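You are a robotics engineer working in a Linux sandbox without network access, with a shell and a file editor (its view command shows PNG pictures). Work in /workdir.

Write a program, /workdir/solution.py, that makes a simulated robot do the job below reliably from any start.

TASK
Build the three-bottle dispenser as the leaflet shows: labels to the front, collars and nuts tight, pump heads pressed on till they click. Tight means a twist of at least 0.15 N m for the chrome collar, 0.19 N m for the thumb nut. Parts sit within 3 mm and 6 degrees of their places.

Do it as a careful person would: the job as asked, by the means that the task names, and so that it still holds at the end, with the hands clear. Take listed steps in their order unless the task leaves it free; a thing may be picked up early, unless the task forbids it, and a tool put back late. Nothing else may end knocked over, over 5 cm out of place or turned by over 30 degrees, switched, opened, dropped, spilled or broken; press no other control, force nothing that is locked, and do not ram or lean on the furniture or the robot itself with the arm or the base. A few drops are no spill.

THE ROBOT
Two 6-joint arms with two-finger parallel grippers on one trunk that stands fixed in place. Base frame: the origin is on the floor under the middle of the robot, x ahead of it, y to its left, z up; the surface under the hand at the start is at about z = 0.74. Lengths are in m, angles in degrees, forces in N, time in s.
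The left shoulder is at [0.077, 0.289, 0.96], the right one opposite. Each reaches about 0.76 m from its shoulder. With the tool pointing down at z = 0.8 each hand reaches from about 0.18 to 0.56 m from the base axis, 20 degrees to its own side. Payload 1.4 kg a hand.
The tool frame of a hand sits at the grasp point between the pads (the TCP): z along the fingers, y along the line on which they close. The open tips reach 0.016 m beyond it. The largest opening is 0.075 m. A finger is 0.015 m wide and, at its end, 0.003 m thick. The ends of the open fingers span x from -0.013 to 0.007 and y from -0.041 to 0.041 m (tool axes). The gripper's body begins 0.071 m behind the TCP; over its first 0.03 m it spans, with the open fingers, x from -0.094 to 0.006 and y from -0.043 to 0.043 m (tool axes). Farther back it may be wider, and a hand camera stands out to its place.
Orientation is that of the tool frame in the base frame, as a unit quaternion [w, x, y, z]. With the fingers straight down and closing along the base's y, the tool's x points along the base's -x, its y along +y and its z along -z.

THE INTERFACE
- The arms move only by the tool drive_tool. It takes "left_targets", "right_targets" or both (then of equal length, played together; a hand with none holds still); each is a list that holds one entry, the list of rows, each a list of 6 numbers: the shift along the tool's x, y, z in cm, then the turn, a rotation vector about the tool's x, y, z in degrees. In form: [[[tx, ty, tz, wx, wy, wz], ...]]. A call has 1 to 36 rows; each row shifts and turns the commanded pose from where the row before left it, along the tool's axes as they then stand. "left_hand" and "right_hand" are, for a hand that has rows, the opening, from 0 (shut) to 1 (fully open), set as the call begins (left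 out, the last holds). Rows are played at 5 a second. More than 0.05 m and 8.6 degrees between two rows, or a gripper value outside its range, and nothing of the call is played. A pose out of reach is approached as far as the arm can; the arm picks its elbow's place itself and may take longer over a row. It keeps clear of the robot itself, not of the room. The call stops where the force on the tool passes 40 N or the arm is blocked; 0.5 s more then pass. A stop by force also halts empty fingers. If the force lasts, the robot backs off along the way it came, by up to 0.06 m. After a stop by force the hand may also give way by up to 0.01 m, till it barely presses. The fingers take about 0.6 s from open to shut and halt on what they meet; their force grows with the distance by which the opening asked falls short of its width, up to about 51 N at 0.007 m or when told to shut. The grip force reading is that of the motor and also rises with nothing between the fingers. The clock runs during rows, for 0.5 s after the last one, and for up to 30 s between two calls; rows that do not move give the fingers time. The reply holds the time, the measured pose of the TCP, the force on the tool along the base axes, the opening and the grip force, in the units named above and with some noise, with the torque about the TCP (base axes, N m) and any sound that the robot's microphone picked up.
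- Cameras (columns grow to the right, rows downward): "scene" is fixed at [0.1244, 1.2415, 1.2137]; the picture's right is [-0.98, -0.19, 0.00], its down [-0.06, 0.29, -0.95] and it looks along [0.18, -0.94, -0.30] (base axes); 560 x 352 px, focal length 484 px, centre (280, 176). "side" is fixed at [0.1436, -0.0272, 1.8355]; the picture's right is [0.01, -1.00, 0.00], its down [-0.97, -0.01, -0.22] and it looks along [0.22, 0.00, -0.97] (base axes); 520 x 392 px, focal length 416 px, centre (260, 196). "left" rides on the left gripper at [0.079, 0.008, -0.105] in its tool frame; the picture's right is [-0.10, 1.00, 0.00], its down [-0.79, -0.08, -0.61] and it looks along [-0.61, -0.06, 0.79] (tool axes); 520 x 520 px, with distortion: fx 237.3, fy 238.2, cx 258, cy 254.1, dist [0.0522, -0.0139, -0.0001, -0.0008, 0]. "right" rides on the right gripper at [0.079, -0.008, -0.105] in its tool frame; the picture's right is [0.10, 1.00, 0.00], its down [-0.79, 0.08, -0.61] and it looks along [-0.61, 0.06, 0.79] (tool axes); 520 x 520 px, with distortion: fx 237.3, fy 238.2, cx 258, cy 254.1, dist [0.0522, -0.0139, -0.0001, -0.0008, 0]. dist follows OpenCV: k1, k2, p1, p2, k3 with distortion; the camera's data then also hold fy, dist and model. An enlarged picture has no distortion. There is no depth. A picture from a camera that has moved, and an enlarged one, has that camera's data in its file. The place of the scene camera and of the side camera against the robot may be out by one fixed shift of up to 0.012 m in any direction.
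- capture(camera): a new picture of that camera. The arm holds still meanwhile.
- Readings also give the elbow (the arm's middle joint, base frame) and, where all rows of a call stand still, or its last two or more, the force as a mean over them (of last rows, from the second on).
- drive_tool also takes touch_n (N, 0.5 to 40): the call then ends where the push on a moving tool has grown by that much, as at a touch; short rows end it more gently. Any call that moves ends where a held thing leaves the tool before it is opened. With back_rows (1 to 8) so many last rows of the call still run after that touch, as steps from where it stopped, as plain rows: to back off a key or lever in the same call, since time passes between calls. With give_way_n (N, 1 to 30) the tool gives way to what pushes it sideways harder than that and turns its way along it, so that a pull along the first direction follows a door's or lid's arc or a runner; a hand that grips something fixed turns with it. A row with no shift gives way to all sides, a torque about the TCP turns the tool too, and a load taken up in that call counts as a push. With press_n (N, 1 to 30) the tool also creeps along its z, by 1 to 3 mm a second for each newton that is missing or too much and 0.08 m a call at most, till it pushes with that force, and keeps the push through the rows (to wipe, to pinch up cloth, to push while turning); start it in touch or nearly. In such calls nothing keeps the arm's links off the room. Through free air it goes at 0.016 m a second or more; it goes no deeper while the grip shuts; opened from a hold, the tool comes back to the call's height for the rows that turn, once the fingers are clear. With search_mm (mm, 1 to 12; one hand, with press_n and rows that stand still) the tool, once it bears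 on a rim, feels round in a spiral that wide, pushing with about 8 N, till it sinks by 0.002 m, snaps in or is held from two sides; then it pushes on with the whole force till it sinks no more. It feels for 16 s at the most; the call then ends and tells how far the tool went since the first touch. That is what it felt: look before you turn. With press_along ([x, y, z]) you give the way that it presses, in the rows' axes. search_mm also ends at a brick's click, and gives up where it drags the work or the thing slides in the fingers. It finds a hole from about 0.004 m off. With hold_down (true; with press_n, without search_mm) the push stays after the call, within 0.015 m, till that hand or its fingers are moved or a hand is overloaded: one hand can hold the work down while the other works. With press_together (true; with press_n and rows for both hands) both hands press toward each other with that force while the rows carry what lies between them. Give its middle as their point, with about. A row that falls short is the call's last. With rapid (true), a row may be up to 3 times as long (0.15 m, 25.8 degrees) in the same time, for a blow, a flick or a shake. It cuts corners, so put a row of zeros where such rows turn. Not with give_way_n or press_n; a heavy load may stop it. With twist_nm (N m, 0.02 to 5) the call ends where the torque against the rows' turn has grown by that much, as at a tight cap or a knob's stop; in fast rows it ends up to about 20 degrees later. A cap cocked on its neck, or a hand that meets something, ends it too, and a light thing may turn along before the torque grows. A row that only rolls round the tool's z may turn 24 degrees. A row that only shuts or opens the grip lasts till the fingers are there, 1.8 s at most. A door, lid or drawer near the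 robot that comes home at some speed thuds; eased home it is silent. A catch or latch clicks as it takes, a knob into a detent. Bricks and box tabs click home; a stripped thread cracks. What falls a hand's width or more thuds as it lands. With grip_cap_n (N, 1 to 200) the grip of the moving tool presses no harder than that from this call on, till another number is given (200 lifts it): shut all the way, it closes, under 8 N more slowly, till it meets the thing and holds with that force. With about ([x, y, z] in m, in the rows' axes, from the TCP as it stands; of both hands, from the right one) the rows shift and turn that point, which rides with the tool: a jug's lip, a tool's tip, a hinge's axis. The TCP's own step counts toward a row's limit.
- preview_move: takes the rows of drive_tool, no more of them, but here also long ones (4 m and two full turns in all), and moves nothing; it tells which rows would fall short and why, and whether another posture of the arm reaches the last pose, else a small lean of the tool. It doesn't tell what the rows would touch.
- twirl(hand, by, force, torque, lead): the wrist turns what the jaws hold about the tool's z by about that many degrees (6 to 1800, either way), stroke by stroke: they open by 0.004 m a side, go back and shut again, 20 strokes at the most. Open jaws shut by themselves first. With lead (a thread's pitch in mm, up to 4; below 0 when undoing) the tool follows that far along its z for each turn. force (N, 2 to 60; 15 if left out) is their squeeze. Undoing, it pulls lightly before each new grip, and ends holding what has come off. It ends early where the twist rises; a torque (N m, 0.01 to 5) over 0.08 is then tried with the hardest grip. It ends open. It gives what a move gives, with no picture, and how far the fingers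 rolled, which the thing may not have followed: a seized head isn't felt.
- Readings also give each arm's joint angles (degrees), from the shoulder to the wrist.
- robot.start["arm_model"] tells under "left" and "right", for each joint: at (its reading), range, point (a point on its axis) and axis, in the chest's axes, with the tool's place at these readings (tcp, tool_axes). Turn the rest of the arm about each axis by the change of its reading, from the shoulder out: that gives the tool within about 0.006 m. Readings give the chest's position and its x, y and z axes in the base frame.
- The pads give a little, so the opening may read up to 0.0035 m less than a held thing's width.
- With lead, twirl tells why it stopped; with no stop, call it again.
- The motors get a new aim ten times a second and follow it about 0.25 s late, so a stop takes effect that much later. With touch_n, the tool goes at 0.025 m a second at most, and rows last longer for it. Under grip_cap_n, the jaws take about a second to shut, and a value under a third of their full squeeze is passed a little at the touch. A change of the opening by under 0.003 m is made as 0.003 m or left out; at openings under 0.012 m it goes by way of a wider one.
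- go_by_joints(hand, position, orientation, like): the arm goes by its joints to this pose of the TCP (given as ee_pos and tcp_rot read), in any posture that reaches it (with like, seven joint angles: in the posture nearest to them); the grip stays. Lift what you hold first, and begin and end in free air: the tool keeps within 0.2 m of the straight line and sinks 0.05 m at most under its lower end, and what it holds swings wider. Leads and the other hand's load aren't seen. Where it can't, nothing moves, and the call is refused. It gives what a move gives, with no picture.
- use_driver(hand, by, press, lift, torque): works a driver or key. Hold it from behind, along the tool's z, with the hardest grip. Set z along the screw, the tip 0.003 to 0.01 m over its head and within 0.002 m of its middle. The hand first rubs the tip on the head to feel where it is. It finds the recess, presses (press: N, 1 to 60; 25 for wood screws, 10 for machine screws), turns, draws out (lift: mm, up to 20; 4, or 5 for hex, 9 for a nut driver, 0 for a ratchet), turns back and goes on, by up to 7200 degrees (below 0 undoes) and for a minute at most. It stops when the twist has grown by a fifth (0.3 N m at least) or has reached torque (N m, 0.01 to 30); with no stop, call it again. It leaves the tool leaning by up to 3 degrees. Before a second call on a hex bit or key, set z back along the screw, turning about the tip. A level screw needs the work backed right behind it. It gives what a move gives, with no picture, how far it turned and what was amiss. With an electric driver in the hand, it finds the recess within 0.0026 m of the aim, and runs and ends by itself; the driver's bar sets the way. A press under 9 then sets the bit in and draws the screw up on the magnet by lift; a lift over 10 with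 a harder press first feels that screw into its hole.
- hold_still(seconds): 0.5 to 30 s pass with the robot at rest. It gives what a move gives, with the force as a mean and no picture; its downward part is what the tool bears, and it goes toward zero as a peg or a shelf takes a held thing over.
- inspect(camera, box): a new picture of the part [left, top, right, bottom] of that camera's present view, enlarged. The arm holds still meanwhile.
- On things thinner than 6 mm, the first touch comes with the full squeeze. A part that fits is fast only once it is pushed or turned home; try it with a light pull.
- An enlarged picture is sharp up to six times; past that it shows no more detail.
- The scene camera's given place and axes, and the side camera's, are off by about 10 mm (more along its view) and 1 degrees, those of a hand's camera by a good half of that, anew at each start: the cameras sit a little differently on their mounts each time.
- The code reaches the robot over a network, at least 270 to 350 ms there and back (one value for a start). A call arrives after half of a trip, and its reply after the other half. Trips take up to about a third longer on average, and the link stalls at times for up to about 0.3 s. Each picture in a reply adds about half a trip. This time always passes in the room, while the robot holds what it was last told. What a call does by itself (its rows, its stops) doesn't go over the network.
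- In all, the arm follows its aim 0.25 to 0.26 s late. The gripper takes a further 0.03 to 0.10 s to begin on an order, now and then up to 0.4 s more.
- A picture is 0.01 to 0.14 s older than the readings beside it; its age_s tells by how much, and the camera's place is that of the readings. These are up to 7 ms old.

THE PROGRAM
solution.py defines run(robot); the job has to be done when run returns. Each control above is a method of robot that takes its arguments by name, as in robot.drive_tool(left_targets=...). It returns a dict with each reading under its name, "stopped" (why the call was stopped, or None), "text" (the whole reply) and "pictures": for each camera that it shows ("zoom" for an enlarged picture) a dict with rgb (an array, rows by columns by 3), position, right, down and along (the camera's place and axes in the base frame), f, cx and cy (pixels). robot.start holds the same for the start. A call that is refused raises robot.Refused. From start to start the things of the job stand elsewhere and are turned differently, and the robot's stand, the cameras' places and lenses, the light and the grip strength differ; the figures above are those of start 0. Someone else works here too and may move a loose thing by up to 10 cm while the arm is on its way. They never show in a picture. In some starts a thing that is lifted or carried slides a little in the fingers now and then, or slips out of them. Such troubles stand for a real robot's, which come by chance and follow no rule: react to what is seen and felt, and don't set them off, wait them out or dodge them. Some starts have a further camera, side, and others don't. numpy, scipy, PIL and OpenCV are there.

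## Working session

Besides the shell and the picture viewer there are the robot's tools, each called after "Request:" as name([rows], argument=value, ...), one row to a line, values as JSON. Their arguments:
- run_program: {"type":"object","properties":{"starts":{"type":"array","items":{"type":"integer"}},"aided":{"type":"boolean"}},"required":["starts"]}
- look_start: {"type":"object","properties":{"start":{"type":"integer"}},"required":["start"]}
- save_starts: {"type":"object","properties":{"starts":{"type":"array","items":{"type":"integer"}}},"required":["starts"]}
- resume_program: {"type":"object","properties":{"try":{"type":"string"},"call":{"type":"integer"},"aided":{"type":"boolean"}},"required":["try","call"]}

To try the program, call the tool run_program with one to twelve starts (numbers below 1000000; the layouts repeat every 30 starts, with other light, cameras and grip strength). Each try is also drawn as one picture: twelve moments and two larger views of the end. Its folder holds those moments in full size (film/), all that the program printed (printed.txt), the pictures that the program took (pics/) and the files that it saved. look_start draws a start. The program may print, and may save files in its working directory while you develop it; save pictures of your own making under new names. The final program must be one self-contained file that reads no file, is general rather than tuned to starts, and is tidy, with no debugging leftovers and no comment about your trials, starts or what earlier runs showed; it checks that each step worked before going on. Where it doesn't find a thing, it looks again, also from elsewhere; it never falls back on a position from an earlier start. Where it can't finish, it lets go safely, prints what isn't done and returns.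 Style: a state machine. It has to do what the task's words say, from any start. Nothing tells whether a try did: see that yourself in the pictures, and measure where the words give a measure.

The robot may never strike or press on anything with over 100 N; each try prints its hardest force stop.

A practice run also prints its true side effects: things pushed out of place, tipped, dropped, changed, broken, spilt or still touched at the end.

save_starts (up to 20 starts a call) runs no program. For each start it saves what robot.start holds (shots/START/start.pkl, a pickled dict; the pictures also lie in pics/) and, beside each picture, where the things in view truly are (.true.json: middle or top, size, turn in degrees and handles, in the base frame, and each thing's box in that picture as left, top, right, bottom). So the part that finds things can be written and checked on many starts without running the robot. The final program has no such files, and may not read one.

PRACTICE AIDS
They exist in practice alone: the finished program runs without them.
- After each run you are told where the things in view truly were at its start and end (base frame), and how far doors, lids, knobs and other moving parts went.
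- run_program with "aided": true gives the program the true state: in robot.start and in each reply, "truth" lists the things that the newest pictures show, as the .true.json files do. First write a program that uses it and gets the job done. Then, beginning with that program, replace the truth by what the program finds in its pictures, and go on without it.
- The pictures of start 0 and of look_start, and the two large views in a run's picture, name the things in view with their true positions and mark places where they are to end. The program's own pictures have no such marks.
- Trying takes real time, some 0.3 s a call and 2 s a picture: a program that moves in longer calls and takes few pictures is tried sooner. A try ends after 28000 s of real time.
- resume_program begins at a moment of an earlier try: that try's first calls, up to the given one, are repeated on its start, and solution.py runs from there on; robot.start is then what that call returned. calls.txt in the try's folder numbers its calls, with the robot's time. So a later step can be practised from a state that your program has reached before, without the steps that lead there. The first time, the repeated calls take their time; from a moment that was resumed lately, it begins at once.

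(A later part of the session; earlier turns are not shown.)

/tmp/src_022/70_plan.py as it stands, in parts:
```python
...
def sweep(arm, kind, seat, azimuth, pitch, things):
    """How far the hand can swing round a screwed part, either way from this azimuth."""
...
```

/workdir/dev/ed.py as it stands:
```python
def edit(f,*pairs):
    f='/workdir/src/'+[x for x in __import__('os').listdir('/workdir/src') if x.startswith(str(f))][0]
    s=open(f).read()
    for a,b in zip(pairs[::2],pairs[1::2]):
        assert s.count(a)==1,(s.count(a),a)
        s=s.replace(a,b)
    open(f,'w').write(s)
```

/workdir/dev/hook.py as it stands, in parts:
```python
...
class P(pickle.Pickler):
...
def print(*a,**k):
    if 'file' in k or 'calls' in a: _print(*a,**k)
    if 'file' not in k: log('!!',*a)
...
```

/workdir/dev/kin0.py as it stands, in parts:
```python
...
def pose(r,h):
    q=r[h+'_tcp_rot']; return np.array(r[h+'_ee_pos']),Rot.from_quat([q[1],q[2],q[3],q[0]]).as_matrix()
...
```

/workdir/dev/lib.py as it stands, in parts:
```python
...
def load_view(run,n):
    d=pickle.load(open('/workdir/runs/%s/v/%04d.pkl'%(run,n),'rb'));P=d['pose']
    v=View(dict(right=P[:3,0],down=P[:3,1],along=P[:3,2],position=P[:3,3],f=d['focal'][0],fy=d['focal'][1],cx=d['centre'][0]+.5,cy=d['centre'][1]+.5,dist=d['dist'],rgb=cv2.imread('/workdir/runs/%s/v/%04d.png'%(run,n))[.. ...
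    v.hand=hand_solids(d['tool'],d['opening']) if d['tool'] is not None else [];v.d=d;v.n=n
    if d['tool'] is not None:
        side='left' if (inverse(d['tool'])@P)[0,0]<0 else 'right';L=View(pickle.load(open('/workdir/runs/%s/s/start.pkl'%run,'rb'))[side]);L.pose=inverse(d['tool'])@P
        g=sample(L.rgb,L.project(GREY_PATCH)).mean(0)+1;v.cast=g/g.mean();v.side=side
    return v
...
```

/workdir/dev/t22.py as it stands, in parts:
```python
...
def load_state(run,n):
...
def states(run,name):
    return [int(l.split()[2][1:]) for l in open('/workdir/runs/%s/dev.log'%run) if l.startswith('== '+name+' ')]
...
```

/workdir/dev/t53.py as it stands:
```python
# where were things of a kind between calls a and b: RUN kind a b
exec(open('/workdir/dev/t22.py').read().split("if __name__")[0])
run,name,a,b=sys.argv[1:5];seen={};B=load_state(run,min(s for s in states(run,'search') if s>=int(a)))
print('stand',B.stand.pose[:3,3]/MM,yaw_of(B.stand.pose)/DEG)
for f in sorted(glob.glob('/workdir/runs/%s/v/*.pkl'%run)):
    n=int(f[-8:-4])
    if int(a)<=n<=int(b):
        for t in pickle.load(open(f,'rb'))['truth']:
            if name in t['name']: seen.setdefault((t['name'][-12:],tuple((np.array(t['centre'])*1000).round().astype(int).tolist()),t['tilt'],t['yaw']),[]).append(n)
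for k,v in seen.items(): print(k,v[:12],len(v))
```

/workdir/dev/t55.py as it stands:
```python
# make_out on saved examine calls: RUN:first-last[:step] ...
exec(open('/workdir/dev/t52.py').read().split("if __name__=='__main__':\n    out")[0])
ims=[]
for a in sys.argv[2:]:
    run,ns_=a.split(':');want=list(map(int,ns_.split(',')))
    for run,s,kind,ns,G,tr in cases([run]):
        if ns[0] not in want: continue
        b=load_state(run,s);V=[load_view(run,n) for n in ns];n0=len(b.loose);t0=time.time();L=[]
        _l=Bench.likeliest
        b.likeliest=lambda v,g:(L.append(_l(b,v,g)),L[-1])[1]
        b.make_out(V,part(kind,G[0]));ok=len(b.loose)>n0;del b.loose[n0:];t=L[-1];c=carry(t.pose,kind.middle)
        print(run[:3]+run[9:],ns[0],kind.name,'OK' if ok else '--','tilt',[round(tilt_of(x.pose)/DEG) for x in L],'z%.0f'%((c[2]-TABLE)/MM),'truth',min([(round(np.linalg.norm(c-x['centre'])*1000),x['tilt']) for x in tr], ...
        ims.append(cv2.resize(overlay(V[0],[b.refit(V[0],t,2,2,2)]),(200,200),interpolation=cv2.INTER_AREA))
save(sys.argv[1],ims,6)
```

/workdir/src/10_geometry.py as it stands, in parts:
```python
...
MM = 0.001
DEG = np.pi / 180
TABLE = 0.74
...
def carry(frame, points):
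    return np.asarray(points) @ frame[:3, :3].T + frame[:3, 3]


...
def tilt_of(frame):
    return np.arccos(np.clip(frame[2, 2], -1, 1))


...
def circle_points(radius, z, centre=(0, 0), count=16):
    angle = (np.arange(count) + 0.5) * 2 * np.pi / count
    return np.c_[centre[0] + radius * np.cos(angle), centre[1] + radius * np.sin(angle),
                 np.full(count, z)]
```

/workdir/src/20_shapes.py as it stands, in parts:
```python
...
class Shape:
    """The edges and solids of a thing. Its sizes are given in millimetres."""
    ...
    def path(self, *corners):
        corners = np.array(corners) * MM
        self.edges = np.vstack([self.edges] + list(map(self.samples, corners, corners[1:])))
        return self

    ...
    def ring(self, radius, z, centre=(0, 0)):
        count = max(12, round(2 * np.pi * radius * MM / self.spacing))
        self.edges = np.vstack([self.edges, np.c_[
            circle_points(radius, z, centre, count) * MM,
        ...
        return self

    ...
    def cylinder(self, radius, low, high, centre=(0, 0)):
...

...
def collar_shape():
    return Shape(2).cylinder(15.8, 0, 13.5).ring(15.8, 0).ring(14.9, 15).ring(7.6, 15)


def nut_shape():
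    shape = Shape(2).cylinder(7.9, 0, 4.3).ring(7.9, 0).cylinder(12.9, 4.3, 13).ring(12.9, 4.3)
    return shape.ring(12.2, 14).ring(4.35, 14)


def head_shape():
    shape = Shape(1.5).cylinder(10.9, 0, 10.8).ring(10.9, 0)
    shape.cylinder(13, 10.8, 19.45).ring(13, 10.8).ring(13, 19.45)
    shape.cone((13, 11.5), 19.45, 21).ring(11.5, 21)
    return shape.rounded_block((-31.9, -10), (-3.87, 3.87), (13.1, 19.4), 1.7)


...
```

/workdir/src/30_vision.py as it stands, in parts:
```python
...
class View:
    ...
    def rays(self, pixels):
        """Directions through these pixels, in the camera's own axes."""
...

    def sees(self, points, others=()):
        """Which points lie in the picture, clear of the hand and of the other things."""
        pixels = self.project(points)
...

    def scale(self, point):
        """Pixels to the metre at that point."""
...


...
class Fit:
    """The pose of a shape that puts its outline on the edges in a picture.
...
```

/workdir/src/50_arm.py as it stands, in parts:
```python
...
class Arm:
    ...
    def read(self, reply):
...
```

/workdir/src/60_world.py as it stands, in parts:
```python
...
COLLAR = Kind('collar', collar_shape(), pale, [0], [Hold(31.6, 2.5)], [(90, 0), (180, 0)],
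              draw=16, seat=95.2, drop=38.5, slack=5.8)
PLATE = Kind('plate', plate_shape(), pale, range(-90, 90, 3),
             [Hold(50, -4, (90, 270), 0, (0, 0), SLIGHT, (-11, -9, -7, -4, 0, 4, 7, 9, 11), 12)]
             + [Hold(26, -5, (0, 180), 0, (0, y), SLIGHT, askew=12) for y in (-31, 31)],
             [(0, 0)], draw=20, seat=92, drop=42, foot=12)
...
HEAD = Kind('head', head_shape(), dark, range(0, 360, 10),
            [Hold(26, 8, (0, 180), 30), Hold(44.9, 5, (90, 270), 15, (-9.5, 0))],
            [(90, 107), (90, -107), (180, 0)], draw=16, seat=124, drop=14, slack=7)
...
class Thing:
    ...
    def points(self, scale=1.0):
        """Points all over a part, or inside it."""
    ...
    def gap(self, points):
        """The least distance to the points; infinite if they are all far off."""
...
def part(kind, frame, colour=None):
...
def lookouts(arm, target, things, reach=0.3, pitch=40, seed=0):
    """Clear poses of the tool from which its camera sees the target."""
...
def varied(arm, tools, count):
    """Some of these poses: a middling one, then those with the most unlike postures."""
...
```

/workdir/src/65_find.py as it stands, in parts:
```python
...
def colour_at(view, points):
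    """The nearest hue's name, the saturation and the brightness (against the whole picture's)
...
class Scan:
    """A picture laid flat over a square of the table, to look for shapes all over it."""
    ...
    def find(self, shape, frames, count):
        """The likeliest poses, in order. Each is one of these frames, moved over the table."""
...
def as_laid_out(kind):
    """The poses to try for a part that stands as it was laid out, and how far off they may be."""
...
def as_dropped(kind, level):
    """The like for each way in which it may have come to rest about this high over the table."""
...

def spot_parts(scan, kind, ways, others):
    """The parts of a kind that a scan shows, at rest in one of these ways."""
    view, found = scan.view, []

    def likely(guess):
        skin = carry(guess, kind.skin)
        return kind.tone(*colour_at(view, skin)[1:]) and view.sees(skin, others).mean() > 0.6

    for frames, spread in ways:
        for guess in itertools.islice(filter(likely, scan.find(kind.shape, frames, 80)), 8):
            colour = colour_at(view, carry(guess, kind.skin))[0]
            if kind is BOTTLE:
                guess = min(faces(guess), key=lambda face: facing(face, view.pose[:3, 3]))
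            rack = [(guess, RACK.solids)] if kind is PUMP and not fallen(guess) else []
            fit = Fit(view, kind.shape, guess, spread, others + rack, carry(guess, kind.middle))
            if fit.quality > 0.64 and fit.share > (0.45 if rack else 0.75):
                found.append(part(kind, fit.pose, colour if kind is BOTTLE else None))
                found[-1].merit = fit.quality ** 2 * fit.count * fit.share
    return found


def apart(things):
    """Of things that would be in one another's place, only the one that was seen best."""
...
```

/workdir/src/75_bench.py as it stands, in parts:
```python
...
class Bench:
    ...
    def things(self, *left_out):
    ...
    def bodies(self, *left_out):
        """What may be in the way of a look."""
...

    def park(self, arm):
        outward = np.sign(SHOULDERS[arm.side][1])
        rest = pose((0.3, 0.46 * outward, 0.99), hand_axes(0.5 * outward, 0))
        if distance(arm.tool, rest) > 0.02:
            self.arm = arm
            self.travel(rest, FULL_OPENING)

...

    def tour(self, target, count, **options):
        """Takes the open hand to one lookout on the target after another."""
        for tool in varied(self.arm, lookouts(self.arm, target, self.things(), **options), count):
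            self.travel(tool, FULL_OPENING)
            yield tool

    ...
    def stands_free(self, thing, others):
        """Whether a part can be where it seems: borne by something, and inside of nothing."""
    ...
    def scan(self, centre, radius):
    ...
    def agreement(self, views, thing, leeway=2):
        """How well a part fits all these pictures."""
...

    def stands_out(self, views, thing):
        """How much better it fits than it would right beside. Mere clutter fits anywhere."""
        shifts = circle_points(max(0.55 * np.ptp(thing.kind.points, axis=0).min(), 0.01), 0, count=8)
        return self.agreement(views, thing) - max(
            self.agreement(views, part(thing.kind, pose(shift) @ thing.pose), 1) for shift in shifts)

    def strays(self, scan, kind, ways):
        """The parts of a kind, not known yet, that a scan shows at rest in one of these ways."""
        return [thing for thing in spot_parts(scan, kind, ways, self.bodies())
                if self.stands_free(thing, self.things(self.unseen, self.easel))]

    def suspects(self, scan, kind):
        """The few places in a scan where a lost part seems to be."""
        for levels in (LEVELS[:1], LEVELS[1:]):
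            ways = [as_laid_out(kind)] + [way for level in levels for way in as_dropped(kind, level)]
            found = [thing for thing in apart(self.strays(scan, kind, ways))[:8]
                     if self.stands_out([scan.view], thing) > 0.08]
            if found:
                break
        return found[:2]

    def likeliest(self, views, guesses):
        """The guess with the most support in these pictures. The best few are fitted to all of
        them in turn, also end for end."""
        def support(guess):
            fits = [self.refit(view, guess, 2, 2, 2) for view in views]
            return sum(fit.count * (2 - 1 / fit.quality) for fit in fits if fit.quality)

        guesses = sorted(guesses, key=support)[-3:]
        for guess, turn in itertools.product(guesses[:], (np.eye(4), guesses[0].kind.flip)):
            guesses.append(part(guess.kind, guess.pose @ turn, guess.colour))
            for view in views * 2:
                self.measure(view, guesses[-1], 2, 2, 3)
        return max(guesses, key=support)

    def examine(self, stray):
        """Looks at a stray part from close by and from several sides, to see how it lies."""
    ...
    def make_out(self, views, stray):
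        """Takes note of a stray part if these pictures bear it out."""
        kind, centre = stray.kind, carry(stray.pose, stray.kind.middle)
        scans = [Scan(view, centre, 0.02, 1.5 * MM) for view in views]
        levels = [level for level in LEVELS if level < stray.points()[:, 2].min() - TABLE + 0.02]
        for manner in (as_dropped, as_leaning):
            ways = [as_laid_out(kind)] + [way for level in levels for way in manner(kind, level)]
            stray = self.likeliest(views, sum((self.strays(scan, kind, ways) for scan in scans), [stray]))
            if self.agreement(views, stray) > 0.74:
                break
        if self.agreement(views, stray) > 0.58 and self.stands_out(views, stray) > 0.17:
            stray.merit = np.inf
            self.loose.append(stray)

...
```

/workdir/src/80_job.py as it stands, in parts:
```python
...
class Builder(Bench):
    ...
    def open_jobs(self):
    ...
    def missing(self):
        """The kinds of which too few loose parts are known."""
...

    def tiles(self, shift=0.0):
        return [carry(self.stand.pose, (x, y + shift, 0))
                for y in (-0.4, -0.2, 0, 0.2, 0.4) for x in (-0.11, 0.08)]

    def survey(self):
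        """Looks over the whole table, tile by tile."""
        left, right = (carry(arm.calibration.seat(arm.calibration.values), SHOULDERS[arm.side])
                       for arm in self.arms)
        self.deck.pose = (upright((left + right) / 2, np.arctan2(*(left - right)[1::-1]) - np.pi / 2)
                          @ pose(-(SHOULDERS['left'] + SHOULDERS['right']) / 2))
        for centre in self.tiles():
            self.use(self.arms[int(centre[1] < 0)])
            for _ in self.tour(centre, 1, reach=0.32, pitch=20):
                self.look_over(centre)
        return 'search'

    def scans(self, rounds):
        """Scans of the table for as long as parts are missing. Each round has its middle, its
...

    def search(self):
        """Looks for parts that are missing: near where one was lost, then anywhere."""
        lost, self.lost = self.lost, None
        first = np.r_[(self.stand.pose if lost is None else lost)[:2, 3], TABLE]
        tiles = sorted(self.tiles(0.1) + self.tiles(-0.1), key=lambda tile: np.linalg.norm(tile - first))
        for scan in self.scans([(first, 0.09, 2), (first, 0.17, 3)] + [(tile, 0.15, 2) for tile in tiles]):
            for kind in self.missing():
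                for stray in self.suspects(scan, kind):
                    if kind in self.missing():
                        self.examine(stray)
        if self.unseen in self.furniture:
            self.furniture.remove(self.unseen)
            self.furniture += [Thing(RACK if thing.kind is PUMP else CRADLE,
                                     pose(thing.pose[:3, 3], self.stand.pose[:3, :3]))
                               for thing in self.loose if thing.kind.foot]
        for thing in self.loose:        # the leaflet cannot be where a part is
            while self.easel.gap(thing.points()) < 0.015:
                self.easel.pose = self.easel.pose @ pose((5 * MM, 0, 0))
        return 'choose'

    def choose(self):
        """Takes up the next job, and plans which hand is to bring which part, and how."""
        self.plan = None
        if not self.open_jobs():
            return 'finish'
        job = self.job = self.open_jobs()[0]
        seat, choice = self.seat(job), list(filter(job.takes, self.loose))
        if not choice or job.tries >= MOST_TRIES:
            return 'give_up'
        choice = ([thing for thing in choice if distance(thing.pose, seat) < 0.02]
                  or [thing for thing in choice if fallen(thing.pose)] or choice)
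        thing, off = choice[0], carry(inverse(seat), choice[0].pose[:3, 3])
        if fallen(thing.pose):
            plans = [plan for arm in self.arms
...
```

View /tmp/m.png

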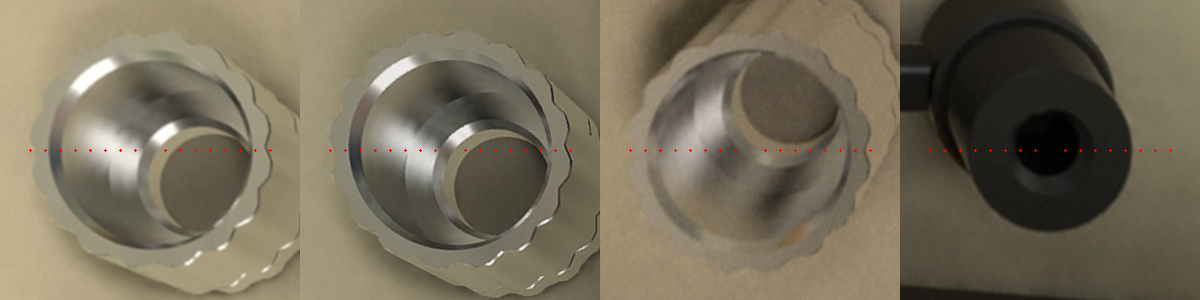

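```bash
cd /workdir; cat > /tmp/e.py <<'E'
exec(open('/workdir/dev/ed.py').read())
edit(20,'''    return Shape(2).cylinder(15.8, 0, 13.5).ring(15.8, 0).ring(14.9, 15).ring(7.6, 15)
''','''    shape = Shape(2).cylinder(15.8, 0, 13.5).ring(15.8, 0).ring(13.4, 0)
    return shape.ring(14.9, 15).ring(7.6, 15)
''','return shape.ring(12.2, 14).ring(4.35, 14)','return shape.ring(12.2, 14).ring(4.35, 14).ring(4.35, 0)',
'cylinder(10.9, 0, 10.8).ring(10.9, 0)','cylinder(10.9, 0, 10.8).ring(10.9, 0).ring(4.2, 0)')
edit(75,'''    def stands_out(self, views, thing):
        """How much better it fits than it would right beside. Mere clutter fits anywhere."""
        shifts = circle_points(max(0.55 * np.ptp(thing.kind.points, axis=0).min(), 0.01), 0, count=8)
        return self.agreement(views, thing) - max(
''','''    def stands_out(self, views, thing, margin):
        """Whether it fits better than it would right beside. Small parts fit anywhere in clutter."""
        shifts = circle_points(max(0.55 * np.ptp(thing.kind.points, axis=0).min(), 0.01), 0, count=8)
        return thing.kind is PLATE or self.agreement(views, thing) > margin + max(
''','self.stands_out([scan.view], thing) > 0.08','self.stands_out([scan.view], thing, 0.08)',
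'self.stands_out(views, stray) > 0.17','self.stands_out(views, stray, 0.17)',
'''    def tour(self, target, count, **options):
        """Takes the open hand to one lookout on the target after another."""
        for tool in varied(self.arm, lookouts(self.arm, target, self.things(), **options), count):
''','''    def tour(self, target, count, reach=0.3, **options):
        """Takes the open hand to one lookout on the target after another."""
        tools = (lookouts(self.arm, target, self.things(), reach, **options)
                 or lookouts(self.arm, target, self.things(), reach + 0.12, **options))
        for tool in varied(self.arm, tools, count):
''','''    def park(self, arm):''','''    def place_easel(self):
        """The leaflet is kept clear of: it stands behind the stand and behind the loose parts."""
        self.easel.pose = self.stand.pose
        while any(self.easel.gap(thing.points()) < 0.015 for thing in self.loose):
            self.easel.pose = self.easel.pose @ pose((5 * MM, 0, 0))

    def park(self, arm):''')
edit(80,'''        for thing in self.loose:        # the leaflet cannot be where a part is
            while self.easel.gap(thing.points()) < 0.015:
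                self.easel.pose = self.easel.pose @ pose((5 * MM, 0, 0))
''','','''        self.plan = None
        if not self.open_jobs():
''','''        self.plan = None
        self.place_easel()
        if not self.open_jobs():
''','''    def tiles(self, shift=0.0):
        return [carry(self.stand.pose, (x, y + shift, 0))
                for y in (-0.4, -0.2, 0, 0.2, 0.4) for x in (-0.11, 0.08)]
''','''    def tiles(self, xs, width):
        return [carry(self.stand.pose, (x, y, 0)) for y in np.arange(-width, width + 0.1, 0.2) for x in xs]
''','for centre in self.tiles():','for centre in self.tiles((-0.11, 0.08), 0.4):',
'sorted(self.tiles(0.1) + self.tiles(-0.1), key','sorted(self.tiles((-0.13, 0.02, 0.17), 0.5), key')
E
python3 /tmp/e.py; sed -i 's/,b.stands_out(V,t))/,b.stands_out(V,t,.17))/' dev/t55.py
cat > dev/t57.py <<'E'
# suspects on saved views with known true place: RUN kind a b x y z
exec(open('/workdir/dev/t22.py').read().split("if __name__")[0])
import os
run,kind,a,e=sys.argv[1:5];kind=globals()[kind.upper()];c=np.array(list(map(float,sys.argv[5:8])))*MM
b=load_state(run,max(s for s in states(run,'search') if s<=int(a)))
for n in range(int(a),int(e)):
    if not os.path.exists('/workdir/runs/%s/v/%04d.pkl'%(run,n)): continue
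    v=load_view(run,n);eye=v.pose[:3,3];d=v.pose[:3,:3]@v.rays([v.size/2])[0];m=eye+d*(TABLE+.01-eye[2])/d[2]
    if v.d['fits']: continue
    reach=.2 if v.size[0]/v.scale(m)>.38 else .12;t0=time.time()
    r=b.suspects(Scan(v,m,reach,1.5*MM),kind)
    print(n,reach,'vis' if v.sees(c[None],b.bodies()).all() and np.abs(m-c)[:2].max()<reach else '-',[round(np.linalg.norm(carry(t.pose,kind.middle)-c)/MM) for t in r],'%.0fs'%(time.time()-t0),end=' | ',flush=True)
print()
E
export OMP_NUM_THREADS=1; (python3 dev/t57.py 029_start13 head 824 850 369 -16 761;python3 dev/t57.py 029_start0 collar 640 672 624 -166 756 )> /tmp/a.txt & python3 dev/t53.py 029_start4 collar 959 1060;  wait; cat /tmp/a.txt
```

```text
stand [434.93 102.7  740.  ] -3.0284642897877028
('hrome collar', (507, -73, 755), 0, 12.0) [959] 1
('hrome collar', (419, 161, 848), 0, -35.0) [959] 1
('hrome collar', (420, 100, 848), 0, 64.0) [959] 1
824 0.12 vis [61] 15s | 832 0.12 vis [] 11s | 834 0.2 vis [18] 8s | 842 0.2 vis [] 18s | 
646 0.2 vis [] 12s | 662 0.2 - [] 13s | 670 0.2 vis [218, 176] 4s | 
```

```bash
cd /workdir; cat > dev/t58.py <<'E'
exec(open('/workdir/dev/t22.py').read().split("if __name__")[0])
def go(run,kind,n,c):
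    c=np.array(c)*MM;b=load_state(run,max(s for s in states(run,'search') if s<=n))
    v=load_view(run,n);eye=v.pose[:3,3];d=v.pose[:3,:3]@v.rays([v.size/2])[0];m=eye+d*(TABLE+.01-eye[2])/d[2]
    sc=Scan(v,m,.2 if v.size[0]/v.scale(m)>.38 else .12,1.5*MM);print(run,n)
    for frames,spread in as_dropped(kind,.003):
        k=0
        for i,g in enumerate(sc.find(kind.shape,frames,80)):
            skin=carry(g,kind.skin);ok=kind.tone(*colour_at(v,skin)[1:]) and v.sees(skin,b.bodies()).mean()>.6;k+=ok
            if np.linalg.norm(carry(g,kind.middle)-c)<.028:
                f=Fit(v,kind.shape,g,spread,b.bodies(),carry(g,kind.middle));t=part(kind,f.pose)
                print('  tilt%.0f rank %d/%d ok %d q%.2f sh%.2f n%d free %d'%(tilt_of(g)/DEG,i,k,ok,f.quality,f.share,f.count,b.stands_free(t,b.things(b.unseen,b.easel))),[int(b.stands_out([v],t,x)) for x in(0,.04,.08,.12)])
    r=apart(b.strays(sc,kind,as_dropped(kind,.003)));print('  ',[(round(np.linalg.norm(carry(t.pose,kind.middle)-c)/MM),round(t.merit),sum(int(b.stands_out([v],t,x)) for x in(.04,.08,.12))) for t in r[:12]])
go('029_start0',COLLAR,646,(624,-166,756));go('029_start0',COLLAR,670,(624,-166,756));go('029_start13',HEAD,824,(369,-16,761));go('029_start13',HEAD,842,(369,-16,761))
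E
python3 dev/t58.py
```

```text
029_start0 646
  tilt90 rank 39/25 ok 1 q0.74 sh1.00 n83 free 1 [1, 1, 1, 1]
  tilt180 rank 7/3 ok 1 q0.38 sh1.00 n45 free 1 [0, 0, 0, 0]
  tilt180 rank 8/4 ok 1 q0.49 sh1.00 n60 free 1 [0, 0, 0, 0]
  tilt0 rank 3/3 ok 1 q0.50 sh1.00 n56 free 1 [0, 0, 0, 0]
   [(264, 71, 0), (221, 34, 0)]
029_start0 670
  tilt90 rank 42/27 ok 1 q0.49 sh1.00 n61 free 1 [0, 0, 0, 0]
  tilt180 rank 5/3 ok 1 q0.53 sh1.00 n65 free 1 [0, 0, 0, 0]
  tilt0 rank 3/3 ok 1 q0.49 sh1.00 n55 free 1 [0, 0, 0, 0]
   [(218, 93, 2), (263, 72, 0), (176, 31, 2)]
029_start13 824
  tilt90 rank 10/0 ok 0 q0.39 sh0.80 n69 free 1 [0, 0, 0, 0]
  tilt90 rank 11/1 ok 1 q0.46 sh1.00 n81 free 1 [0, 0, 0, 0]
  tilt90 rank 13/3 ok 1 q0.41 sh1.00 n81 free 1 [0, 0, 0, 0]
  tilt90 rank 18/3 ok 0 q0.28 sh1.00 n54 free 1 [0, 0, 0, 0]
  tilt90 rank 10/1 ok 1 q0.47 sh0.97 n98 free 1 [1, 0, 0, 0]
  tilt90 rank 16/2 ok 0 q0.32 sh0.83 n50 free 1 [0, 0, 0, 0]
  tilt90 rank 20/2 ok 0 q0.21 sh1.00 n43 free 1 [0, 0, 0, 0]
  tilt180 rank 4/1 ok 1 q0.61 sh0.97 n124 free 1 [1, 1, 1, 0]
  tilt180 rank 6/1 ok 0 q0.53 sh0.94 n91 free 1 [1, 1, 0, 0]
  tilt180 rank 7/2 ok 1 q0.49 sh1.00 n90 free 1 [1, 1, 1, 0]
  tilt0 rank 0/1 ok 1 q0.56 sh0.92 n109 free 1 [1, 1, 1, 0]
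  tilt0 rank 15/1 ok 0 q0.21 sh1.00 n41 free 1 [0, 0, 0, 0]
   []
029_start13 842
  tilt90 rank 34/1 ok 1 q0.51 sh0.98 n100 free 1 [0, 0, 0, 0]
  tilt90 rank 38/1 ok 1 q0.49 sh1.00 n92 free 1 [0, 0, 0, 0]
  tilt90 rank 43/3 ok 1 q0.57 sh0.88 n97 free 1 [1, 0, 0, 0]
  tilt90 rank 46/5 ok 1 q0.45 sh1.00 n88 free 1 [0, 0, 0, 0]
  tilt180 rank 0/1 ok 1 q0.59 sh0.90 n96 free 1 [1, 0, 0, 0]
  tilt0 rank 4/1 ok 1 q0.56 sh0.95 n102 free 1 [1, 0, 0, 0]
  tilt0 rank 39/2 ok 1 q0.52 sh1.00 n102 free 0 [0, 0, 0, 0]
  tilt0 rank 75/2 ok 0 q0.47 sh1.00 n86 free 1 [1, 0, 0, 0]
   []
```

```bash
cd /workdir; cat > /tmp/e.py <<'E'
exec(open('/workdir/dev/ed.py').read())
edit(65,'''def spot_parts(scan, kind, ways, others):
    """The parts of a kind that a scan shows, at rest in one of these ways."""''','''def spot_parts(scan, kind, ways, others, quality=0.64):
    """The parts of a kind that a scan shows so well, at rest in one of these ways."""''','if fit.quality > 0.64 and','if fit.quality > quality and')
s=open('/workdir/src/75_bench.py').read()
a=s.index('    def strays(');b=s.index('    def likeliest(')
s=s[:a]+'''    def strays(self, scan, kind, ways):
        """What may be parts of a kind, not known yet, at rest in one of these ways."""
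        return [thing for thing in spot_parts(scan, kind, [as_laid_out(kind), *ways], self.bodies(), 0.48)
                if self.stands_free(thing, self.things(self.unseen, self.easel))]

    def suspects(self, scan, kind):
        """The likeliest of these: first on the table, then on top of other things."""
        for levels in (LEVELS[:1], LEVELS[1:]):
            ways = [way for level in levels for way in as_dropped(kind, level)]
            yield from apart(self.strays(scan, kind, ways))[:6]

'''+s[b:]
open('/workdir/src/75_bench.py','w').write(s)
edit(75,'ways = [as_laid_out(kind)] + [way for level in levels for way in manner','ways = [way for level in levels for way in manner',
'''    def stands_out(self, views, thing, margin):
        """Whether it fits better than it would right beside. Small parts fit anywhere in clutter."""
        shifts = circle_points(max(0.55 * np.ptp(thing.kind.points, axis=0).min(), 0.01), 0, count=8)
        return thing.kind is PLATE or self.agreement(views, thing) > margin + max(
            self.agreement(views, part(thing.kind, pose(shift) @ thing.pose), 1) for shift in shifts)
''','''    def stands_out(self, views, thing, least, margin):
        """Whether it fits at least so well, and by a margin better than it would right beside:
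        in clutter, a small part fits nearly anywhere."""
        kind, agreement = thing.kind, self.agreement(views, thing)
        shifts = circle_points(max(0.55 * np.ptp(kind.points, axis=0).min(), 0.01), 0, count=8)
        return agreement > least and (kind is PLATE or all(
            self.agreement(views, part(kind, pose(shift) @ thing.pose), 1) < agreement - margin
            for shift in shifts))
''','if self.agreement(views, stray) > 0.58 and self.stands_out(views, stray, 0.17):','if self.stands_out(views, stray, 0.58, 0.17):')
s=open('/workdir/src/80_job.py').read()
a=s.index('    def search(');b=s.index('        if self.unseen in self.furniture:')
s=s[:a]+'''    def sweep(self, rounds, patience):
        """Examines what stands out in the scans, and then so many of the vaguer hunches."""
        hunches, examined = [], []

        def place(thing):
            return carry(thing.pose, thing.kind.middle)

        def near(stray, others):
            return [other for other in others
                    if other.kind is stray.kind and np.linalg.norm(place(other) - place(stray)) < 0.02]

        def follow_up(stray):
            if stray.kind in self.missing() and len(near(stray, examined)) < 2:
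                examined.append(stray)
                self.examine(stray)

        for scan in self.scans(rounds):
            for kind in self.missing():
                for stray in self.suspects(scan, kind):
                    hunches.append(stray)
                    if self.stands_out([scan.view], stray, 0.46, 0.08):
                        follow_up(stray)
                    if kind not in self.missing():
                        break
        hunches.sort(key=lambda stray, pool=tuple(hunches): -sum(other.merit for other in near(stray, pool)))
        for stray in itertools.islice((stray for stray in hunches if not near(stray, examined)), patience):
            follow_up(stray)

    def search(self):
        """Looks for parts that are missing: near where one was lost, then anywhere."""
        first = np.r_[(self.stand.pose if self.lost is None else self.lost)[:2, 3], TABLE]
        tiles = sorted(self.tiles((-0.13, 0.02, 0.17), 0.5), key=lambda tile: np.linalg.norm(tile - first))
        self.sweep([(first, 0.09, 2), (first, 0.17, 3)], 3)
        self.sweep([(tile, 0.15, 2) for tile in tiles], 15)
        self.lost = None
'''+s[b:]
open('/workdir/src/80_job.py','w').write(s)
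E
python3 /tmp/e.py
cat > dev/t57.py <<'E'
# hunch ranking on saved views with known true place: RUN kind a b x y z
exec(open('/workdir/dev/t22.py').read().split("if __name__")[0])
import os
run,kind,a,e=sys.argv[1:5];kind=globals()[kind.upper()];c=np.array(list(map(float,sys.argv[5:8])))*MM
b=load_state(run,max(s for s in states(run,'search') if s<=int(a)));H=[];P=lambda t:carry(t.pose,kind.middle)
for n in range(int(a),int(e)):
    if not os.path.exists('/workdir/runs/%s/v/%04d.pkl'%(run,n)): continue
    v=load_view(run,n);eye=v.pose[:3,3];d=v.pose[:3,:3]@v.rays([v.size/2])[0];m=eye+d*(TABLE+.01-eye[2])/d[2]
    if v.d['fits']: continue
    reach=.2 if v.size[0]/v.scale(m)>.38 else .12;t0=time.time()
    r=list(b.suspects(Scan(v,m,reach,1.5*MM),kind));H+=r
    print(n,'vis' if v.sees(c[None],b.bodies()).all() and np.abs(m-c)[:2].max()<reach else '-',len(r),[round(np.linalg.norm(P(t)-c)/MM) for t in r if b.stands_out([v],t,.46,.08)],'%.0fs'%(time.time()-t0),end=' | ',flush=True)
sc=lambda s:sum(o.merit for o in H if np.linalg.norm(P(o)-P(s))<.02);K=[]
for h in sorted(H,key=lambda s:-sc(s)):
    if all(np.linalg.norm(P(o)-P(h))>.02 for o in K):K.append(h)
print('\n',[(round(np.linalg.norm(P(t)-c)/MM),round(sc(t))) for t in K[:25]])
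E
export OMP_NUM_THREADS=1; python3 dev/t57.py 029_start13 head 824 900 369 -16 761 > /tmp/a.txt & python3 dev/t57.py 029_start0 collar 588 722 624 -166 756;  wait; cat /tmp/a.txt
```

```text
590 - 7 [] 7s | 598 vis 8 [10, 10] 12s | 607 - 9 [] 11s | 622 - 8 [] 12s | 630 vis 12 [] 10s | 646 vis 7 [] 11s | 662 - 8 [] 12s | 670 vis 10 [218, 178] 15s | 680 - 9 [291] 12s | 695 - 7 [] 15s | 703 - 4 [] 12s | 712 - 7 [] 14s | 720 - 3 [] 12s | 
 [(227, 251), (390, 250), (43, 160), (264, 158), (349, 148), (187, 145), (340, 138), (10, 132), (311, 126), (287, 119), (412, 106), (408, 101), (325, 101), (333, 90), (416, 61), (369, 56), (267, 55), (304, 53), (381, 52), (472, 49), (187, 49), (444, 46), (390, 45), (316, 44), (364, 43)]
824 vis 5 [61] 13s | 832 vis 0 [] 14s | 834 vis 8 [18, 22] 27s | 842 vis 6 [] 20s | 850 vis 4 [] 26s | 860 vis 7 [20] 32s | 870 vis 7 [24] 25s | 878 vis 6 [20] 18s | 886 vis 8 [11] 21s | 895 - 11 [382, 405] 20s | 
 [(19, 549), (51, 189), (69, 176), (382, 143), (107, 115), (61, 111), (91, 102), (59, 90), (405, 83), (383, 81), (139, 79), (83, 78), (407, 72), (188, 55), (266, 52), (37, 49), (160, 38), (382, 37), (103, 34), (196, 32), (378, 30), (204, 26), (150, 26), (447, 23), (362, 21)]
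```

```bash
cd /workdir; awk 'length>104{print FILENAME":"FNR": "length}' src/*.py | tr '\n' ' '; head -30 src/10_geometry.py; cat dev/exp_full.py build.py; cp dev/exp.py dev/exp_random_drops.py; cp dev/exp_full.py dev/exp.py; python3 build.py
```

```text
src/50_arm.py:56: 106 src/50_arm.py:78: 105 src/60_world.py:60: 113 src/60_world.py:244: 109 src/70_plan.py:23: 106 src/70_plan.py:35: 105 src/70_plan.py:122: 106 src/70_plan.py:154: 112 src/70_plan.py:185: 106 src/70_plan.py:206: 106 src/75_bench.py:95: 109 src/75_bench.py:98: 105 src/75_bench.py:124: 106 src/75_bench.py:168: 106 src/75_bench.py:213: 106 src/80_job.py:105: 107 src/80_job.py:125: 107 src/80_job.py:154: 109 src/80_job.py:155: 107 src/80_job.py:161: 107 src/80_job.py:432: 105 """Assembles the three-bottle soap dispenser in the leaflet's order.

Each arm first calibrates itself against the dispenser stand with its hand camera. Then a
state machine fetches the parts one by one: bottles, pumps, collars, plate, nuts, heads.
Parts are measured by fitting their outlines to the pictures, before they are gripped,
in the fingers, and again once they are in place.

Lengths are in metres. A pose is a 4 x 4 matrix. A part's frame has its origin in the
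middle of its underside, z up, and its label or spout toward -x.
"""
import copy
import itertools

import cv2
import numpy as np
from scipy import ndimage
from scipy.sparse.csgraph import dijkstra
from scipy.spatial import ConvexHull
from scipy.spatial.transform import Rotation

MM = 0.001
DEG = np.pi / 180
TABLE = 0.74
UP = np.array([0.0, 0.0, 1.0])


# ------------------------------------------------------------------------------ geometry

def rotation(vector):
    return cv2.Rodrigues(np.array(vector, float))[0]
def experiment(b): return Dev.t>4500
import glob,sys
src='\n\n\n'.join(open(f).read().strip('\n') for f in sorted(glob.glob('/workdir/src/*.py')))+'\n'
if sys.argv[1:2]!=['final']:
    r=(sys.argv[1],int(sys.argv[2])) if len(sys.argv)>2 else None
    src+='RESUME=%r\n'%(r,)+open('/workdir/dev/hook.py').read()+open('/workdir/dev/exp.py').read()
compile(src,'solution.py','exec');open('/workdir/solution.py','w').write(src);print(len(src.split('\n')),'lines')
2334 lines
```

Request:
run_program(starts=[18,19,41,35], aided=true)

```text
start 18: the program ran to its end; ended at 1787 s after 683 calls; force stops 0; side effects: none; picture: runs/030_start18/film.png
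truly, at the start (base frame, m): square shampoo bottle middle [0.295, 0.246, 0.789], turned -88.0 degrees; white pump middle [0.55, -0.202, 0.795], turned -90.0 degrees; square body wash bottle middle [0.403, 0.542, 0.789], turned 77.0 degrees; white pump middle [0.55, -0.25, 0.795], turned -90.0 degrees; square hand soap bottle middle [0.38, 0.314, 0.789], turned -105.0 degrees; white pump middle [0.55, -0.298, 0.795], turned -90.0 degrees; locking plate middle [0.53, 0.35, 0.754], turned -90.0 degrees; chrome collar middle [0.486, -0.173, 0.747], turned -51.0 degrees; pump head middle [0.382, -0.146, 0.75], turned -108.0 degrees; chrome collar middle [0.472, -0.248, 0.747], turned -96.0 degrees; pump head middle [0.375, -0.235, 0.75], turned -124.0 degrees; chrome collar middle [0.449, -0.334, 0.747], turned -56.0 degrees; pump head middle [0.347, -0.37, 0.75], turned -40.0 degrees; thumb nut middle [0.326, -0.082, 0.747], turned -94.0 degrees; thumb nut middle [0.294, -0.199, 0.747], turned 144.0 degrees; dispenser stand middle [0.42, 0.05, 0.795], turned -90.0 degrees
truly, at the end (base frame, m): square shampoo bottle middle [0.421, 0.113, 0.795], turned -90.0 degrees; white pump middle [0.421, 0.051, 0.825], turned -121.0 degrees; square body wash bottle middle [0.421, 0.051, 0.795], turned -90.0 degrees; white pump middle [0.421, -0.011, 0.825], turned -97.0 degrees; square hand soap bottle middle [0.421, -0.011, 0.795], turned -91.0 degrees; white pump middle [0.421, 0.114, 0.825], turned -99.0 degrees; locking plate middle [0.421, 0.051, 0.834], turned -90.0 degrees; chrome collar middle [0.421, 0.113, 0.842], turned -28.0 degrees; pump head middle [0.412, 0.114, 0.874], turned -91.0 degrees; chrome collar middle [0.421, -0.011, 0.842], turned -88.0 degrees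; pump head middle [0.411, 0.052, 0.874], turned -91.0 degrees; chrome collar middle [0.421, 0.051, 0.842], turned -101.0 degrees; pump head middle [0.412, -0.011, 0.874], turned -90.0 degrees; thumb nut middle [0.421, 0.167, 0.843], turned -67.0 degrees; thumb nut middle [0.42, -0.065, 0.843], turned 114.0 degrees
calls 683 time 1786.9 real 2659

start 19: the program ran to its end; ended at 1796 s after 707 calls; force stops 0; side effects: none; picture: runs/030_start19/film.png
truly, at the start (base frame, m): square shampoo bottle middle [0.418, 0.431, 0.789], turned -55.0 degrees; white pump middle [0.6, -0.152, 0.795], turned -90.0 degrees; square body wash bottle middle [0.473, 0.562, 0.789], turned 104.0 degrees; white pump middle [0.6, -0.2, 0.795], turned -90.0 degrees; square hand soap bottle middle [0.321, 0.225, 0.789], turned -117.0 degrees; white pump middle [0.6, -0.248, 0.795], turned -90.0 degrees; locking plate middle [0.579, 0.4, 0.754], turned -94.0 degrees; chrome collar middle [0.473, -0.123, 0.747], turned 124.0 degrees; pump head middle [0.374, -0.045, 0.75], turned -120.0 degrees; chrome collar middle [0.503, -0.208, 0.747], turned -59.0 degrees; pump head middle [0.418, -0.213, 0.75], turned -84.0 degrees; chrome collar middle [0.583, -0.303, 0.747], turned -100.0 degrees; pump head middle [0.422, -0.319, 0.75], turned -40.0 degrees; thumb nut middle [0.351, -0.162, 0.747], turned 46.0 degrees; thumb nut middle [0.344, -0.27, 0.747], turned -63.0 degrees
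truly, at the end (base frame, m): square shampoo bottle middle [0.471, 0.163, 0.795], turned -90.0 degrees; white pump middle [0.472, 0.101, 0.825], turned -50.0 degrees; square body wash bottle middle [0.471, 0.101, 0.795], turned -91.0 degrees; white pump middle [0.471, 0.039, 0.825], turned -83.0 degrees; square hand soap bottle middle [0.47, 0.039, 0.795], turned -91.0 degrees; white pump middle [0.471, 0.163, 0.825], turned -101.0 degrees; locking plate middle [0.47, 0.101, 0.834], turned -90.0 degrees; chrome collar middle [0.471, 0.163, 0.842], turned 88.0 degrees; pump head middle [0.461, 0.163, 0.874], turned -90.0 degrees; chrome collar middle [0.471, 0.101, 0.842], turned -32.0 degrees; pump head middle [0.462, 0.101, 0.874], turned -91.0 degrees; chrome collar middle [0.47, 0.039, 0.842], turned -152.0 degrees; pump head middle [0.462, 0.039, 0.874], turned -90.0 degrees; thumb nut middle [0.471, 0.217, 0.843], turned 61.0 degrees; thumb nut middle [0.471, -0.015, 0.843], turned 39.0 degrees; dispenser stand middle [0.471, 0.101, 0.795], turned -90.0 degrees
calls 707 time 1795.4 real 2787

start 41: the program ran to its end; ended at 1622 s after 640 calls; force stops 0; side effects: none; picture: runs/030_start41/film.png
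truly, at the start (base frame, m): square shampoo bottle middle [0.428, 0.334, 0.789], turned -76.0 degrees; white pump middle [0.6, -0.202, 0.795], turned -90.0 degrees; square body wash bottle middle [0.347, 0.447, 0.789], turned -41.0 degrees; white pump middle [0.6, -0.25, 0.795], turned -90.0 degrees; square hand soap bottle middle [0.475, 0.242, 0.789], turned 175.0 degrees; white pump middle [0.6, -0.298, 0.795], turned -90.0 degrees; locking plate middle [0.58, 0.35, 0.754], turned -90.0 degrees; chrome collar middle [0.533, -0.188, 0.747], turned -114.0 degrees; pump head middle [0.402, -0.16, 0.75], turned -117.0 degrees; chrome collar middle [0.561, -0.124, 0.747], turned 115.0 degrees; pump head middle [0.443, -0.254, 0.75], turned -84.0 degrees; chrome collar middle [0.548, -0.289, 0.747], turned -92.0 degrees; pump head middle [0.435, -0.369, 0.75], turned 135.0 degrees; thumb nut middle [0.314, -0.193, 0.747], turned -98.0 degrees; thumb nut middle [0.363, -0.266, 0.747], turned -35.0 degrees; dispenser stand middle [0.47, 0.05, 0.795], turned -90.0 degrees
truly, at the end (base frame, m): square shampoo bottle middle [0.47, 0.112, 0.795], turned -89.0 degrees; white pump middle [0.471, 0.051, 0.825], turned -30.0 degrees; square body wash bottle middle [0.47, 0.051, 0.795], turned -91.0 degrees; white pump middle [0.471, -0.011, 0.825], turned -132.0 degrees; square hand soap bottle middle [0.471, -0.011, 0.795], turned -91.0 degrees; white pump middle [0.471, 0.112, 0.825], turned -93.0 degrees; locking plate middle [0.47, 0.05, 0.834], turned -90.0 degrees; chrome collar middle [0.47, 0.051, 0.842], turned -104.0 degrees; pump head middle [0.461, 0.112, 0.874], turned -90.0 degrees; chrome collar middle [0.47, 0.112, 0.842], turned 120.0 degrees; pump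 head middle [0.461, 0.051, 0.874], turned -90.0 degrees; chrome collar middle [0.471, -0.011, 0.842], turned -60.0 degrees; pump head middle [0.462, -0.011, 0.874], turned -90.0 degrees; thumb nut middle [0.471, 0.167, 0.843], turned -96.0 degrees; thumb nut middle [0.47, -0.065, 0.843], turned 29.0 degrees
calls 640 time 1621.9 real 2495

start 35: the program ran to its end; ended at 1740 s after 674 calls; force stops 0; side effects: none; picture: runs/030_start35/film.png
truly, at the start (base frame, m): square shampoo bottle middle [0.266, 0.308, 0.789], turned -63.0 degrees; white pump middle [0.55, -0.202, 0.795], turned -90.0 degrees; square body wash bottle middle [0.375, 0.461, 0.789], turned -126.0 degrees; white pump middle [0.55, -0.25, 0.795], turned -90.0 degrees; square hand soap bottle middle [0.357, 0.249, 0.789], turned -155.0 degrees; white pump middle [0.55, -0.298, 0.795], turned -90.0 degrees; locking plate middle [0.53, 0.35, 0.754], turned -90.0 degrees; chrome collar middle [0.529, -0.09, 0.747], turned -58.0 degrees; pump head middle [0.381, -0.164, 0.75], turned 9.0 degrees; chrome collar middle [0.448, -0.168, 0.747], turned -3.0 degrees; pump head middle [0.398, -0.255, 0.75], turned 85.0 degrees; chrome collar middle [0.488, -0.269, 0.747], turned -63.0 degrees; pump head middle [0.386, -0.355, 0.75], turned -93.0 degrees; thumb nut middle [0.3, -0.121, 0.747], turned 15.0 degrees; thumb nut middle [0.333, -0.172, 0.747], turned -95.0 degrees; dispenser stand middle [0.42, 0.05, 0.795], turned -90.0 degrees
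truly, at the end (base frame, m): square shampoo bottle middle [0.42, 0.113, 0.795], turned -90.0 degrees; white pump middle [0.421, 0.051, 0.825], turned -94.0 degrees; square body wash bottle middle [0.42, 0.051, 0.795], turned -91.0 degrees; white pump middle [0.422, -0.011, 0.825], turned -91.0 degrees; square hand soap bottle middle [0.421, -0.011, 0.795], turned -90.0 degrees; white pump middle [0.421, 0.113, 0.825], turned -139.0 degrees; locking plate middle [0.419, 0.05, 0.834], turned -90.0 degrees; chrome collar middle [0.421, -0.011, 0.842], turned -67.0 degrees; pump head middle [0.411, 0.051, 0.874], turned -90.0 degrees; chrome collar middle [0.42, 0.051, 0.842], turned 12.0 degrees; pump head middle [0.412, -0.011, 0.874], turned -90.0 degrees; chrome collar middle [0.42, 0.113, 0.842], turned -77.0 degrees; pump head middle [0.411, 0.113, 0.875], turned -90.0 degrees; thumb nut middle [0.42, 0.167, 0.843], turned -23.0 degrees; thumb nut middle [0.42, -0.065, 0.843], turned -77.0 degrees
calls 674 time 1739.8 real 2530
```

```bash
cd /workdir; cat > dev/sum3.py <<'E'
import sys,re
for run in sys.argv[1:]:
    L=open('/workdir/runs/%s/dev.log'%run).read().split('\n');st='';out=[];T=[];snaps=[]
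    for l in L:
        if l.startswith('== '):
            st=l.split()[1];at=l.split()[2]
            if st=='tighten':T.append([l.split()[5][0]])
            if st=='click':snaps.append('')
        elif l.startswith('!!') and 'calls' not in l: out.append(at+l[2:110])
        elif l.startswith(' #') and st=='tighten': T[-1].append('%.0f'%(100*float(re.search(r'T \[(.*?)\]',l)[1].split(',')[2])))
        elif l.startswith(' #') and st=='click': snaps[-1]+='S' if 'snap' in l else '.'
        if 'heard' in l and st!='click': out.append(at+' '+st+' '+re.search(r"'heard': ([^,}]*)",l)[1])
    print(run,'; '.join(out));print('   ',' | '.join(' '.join(t) for t in T),snaps)
E
python3 dev/sum3.py 030_start18 030_start19 030_start41 030_start35
```

```text
030_start18 @682 The dispenser is built.
    c -3 14 25 36 51 | c -1 13 10 41 | c -1 29 34 50 | n -1 30 47 | n 2 39 47 ['S.', 'S.', '.S.']
030_start19 @706 The dispenser is built.
    c -3 9 17 27 35 44 | c -2 39 53 | c 1 6 11 25 30 43 | n -5 5 20 50 | n -9 21 44 53 ['S.', 'S.', 'S.']
030_start41 @639 The dispenser is built.
    c -3 30 42 | c -2 9 6 15 33 49 | c -2 15 19 30 43 | n 1 40 52 | n -3 45 ['S.', 'S.', '.S.']
030_start35 @672 The dispenser is built.
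    c -5 20 27 36 49 | c -2 22 31 32 53 | c -2 19 28 44 | n 5 38 54 | n -3 -8 14 42 ['S.', 'S.', 'S.']
```

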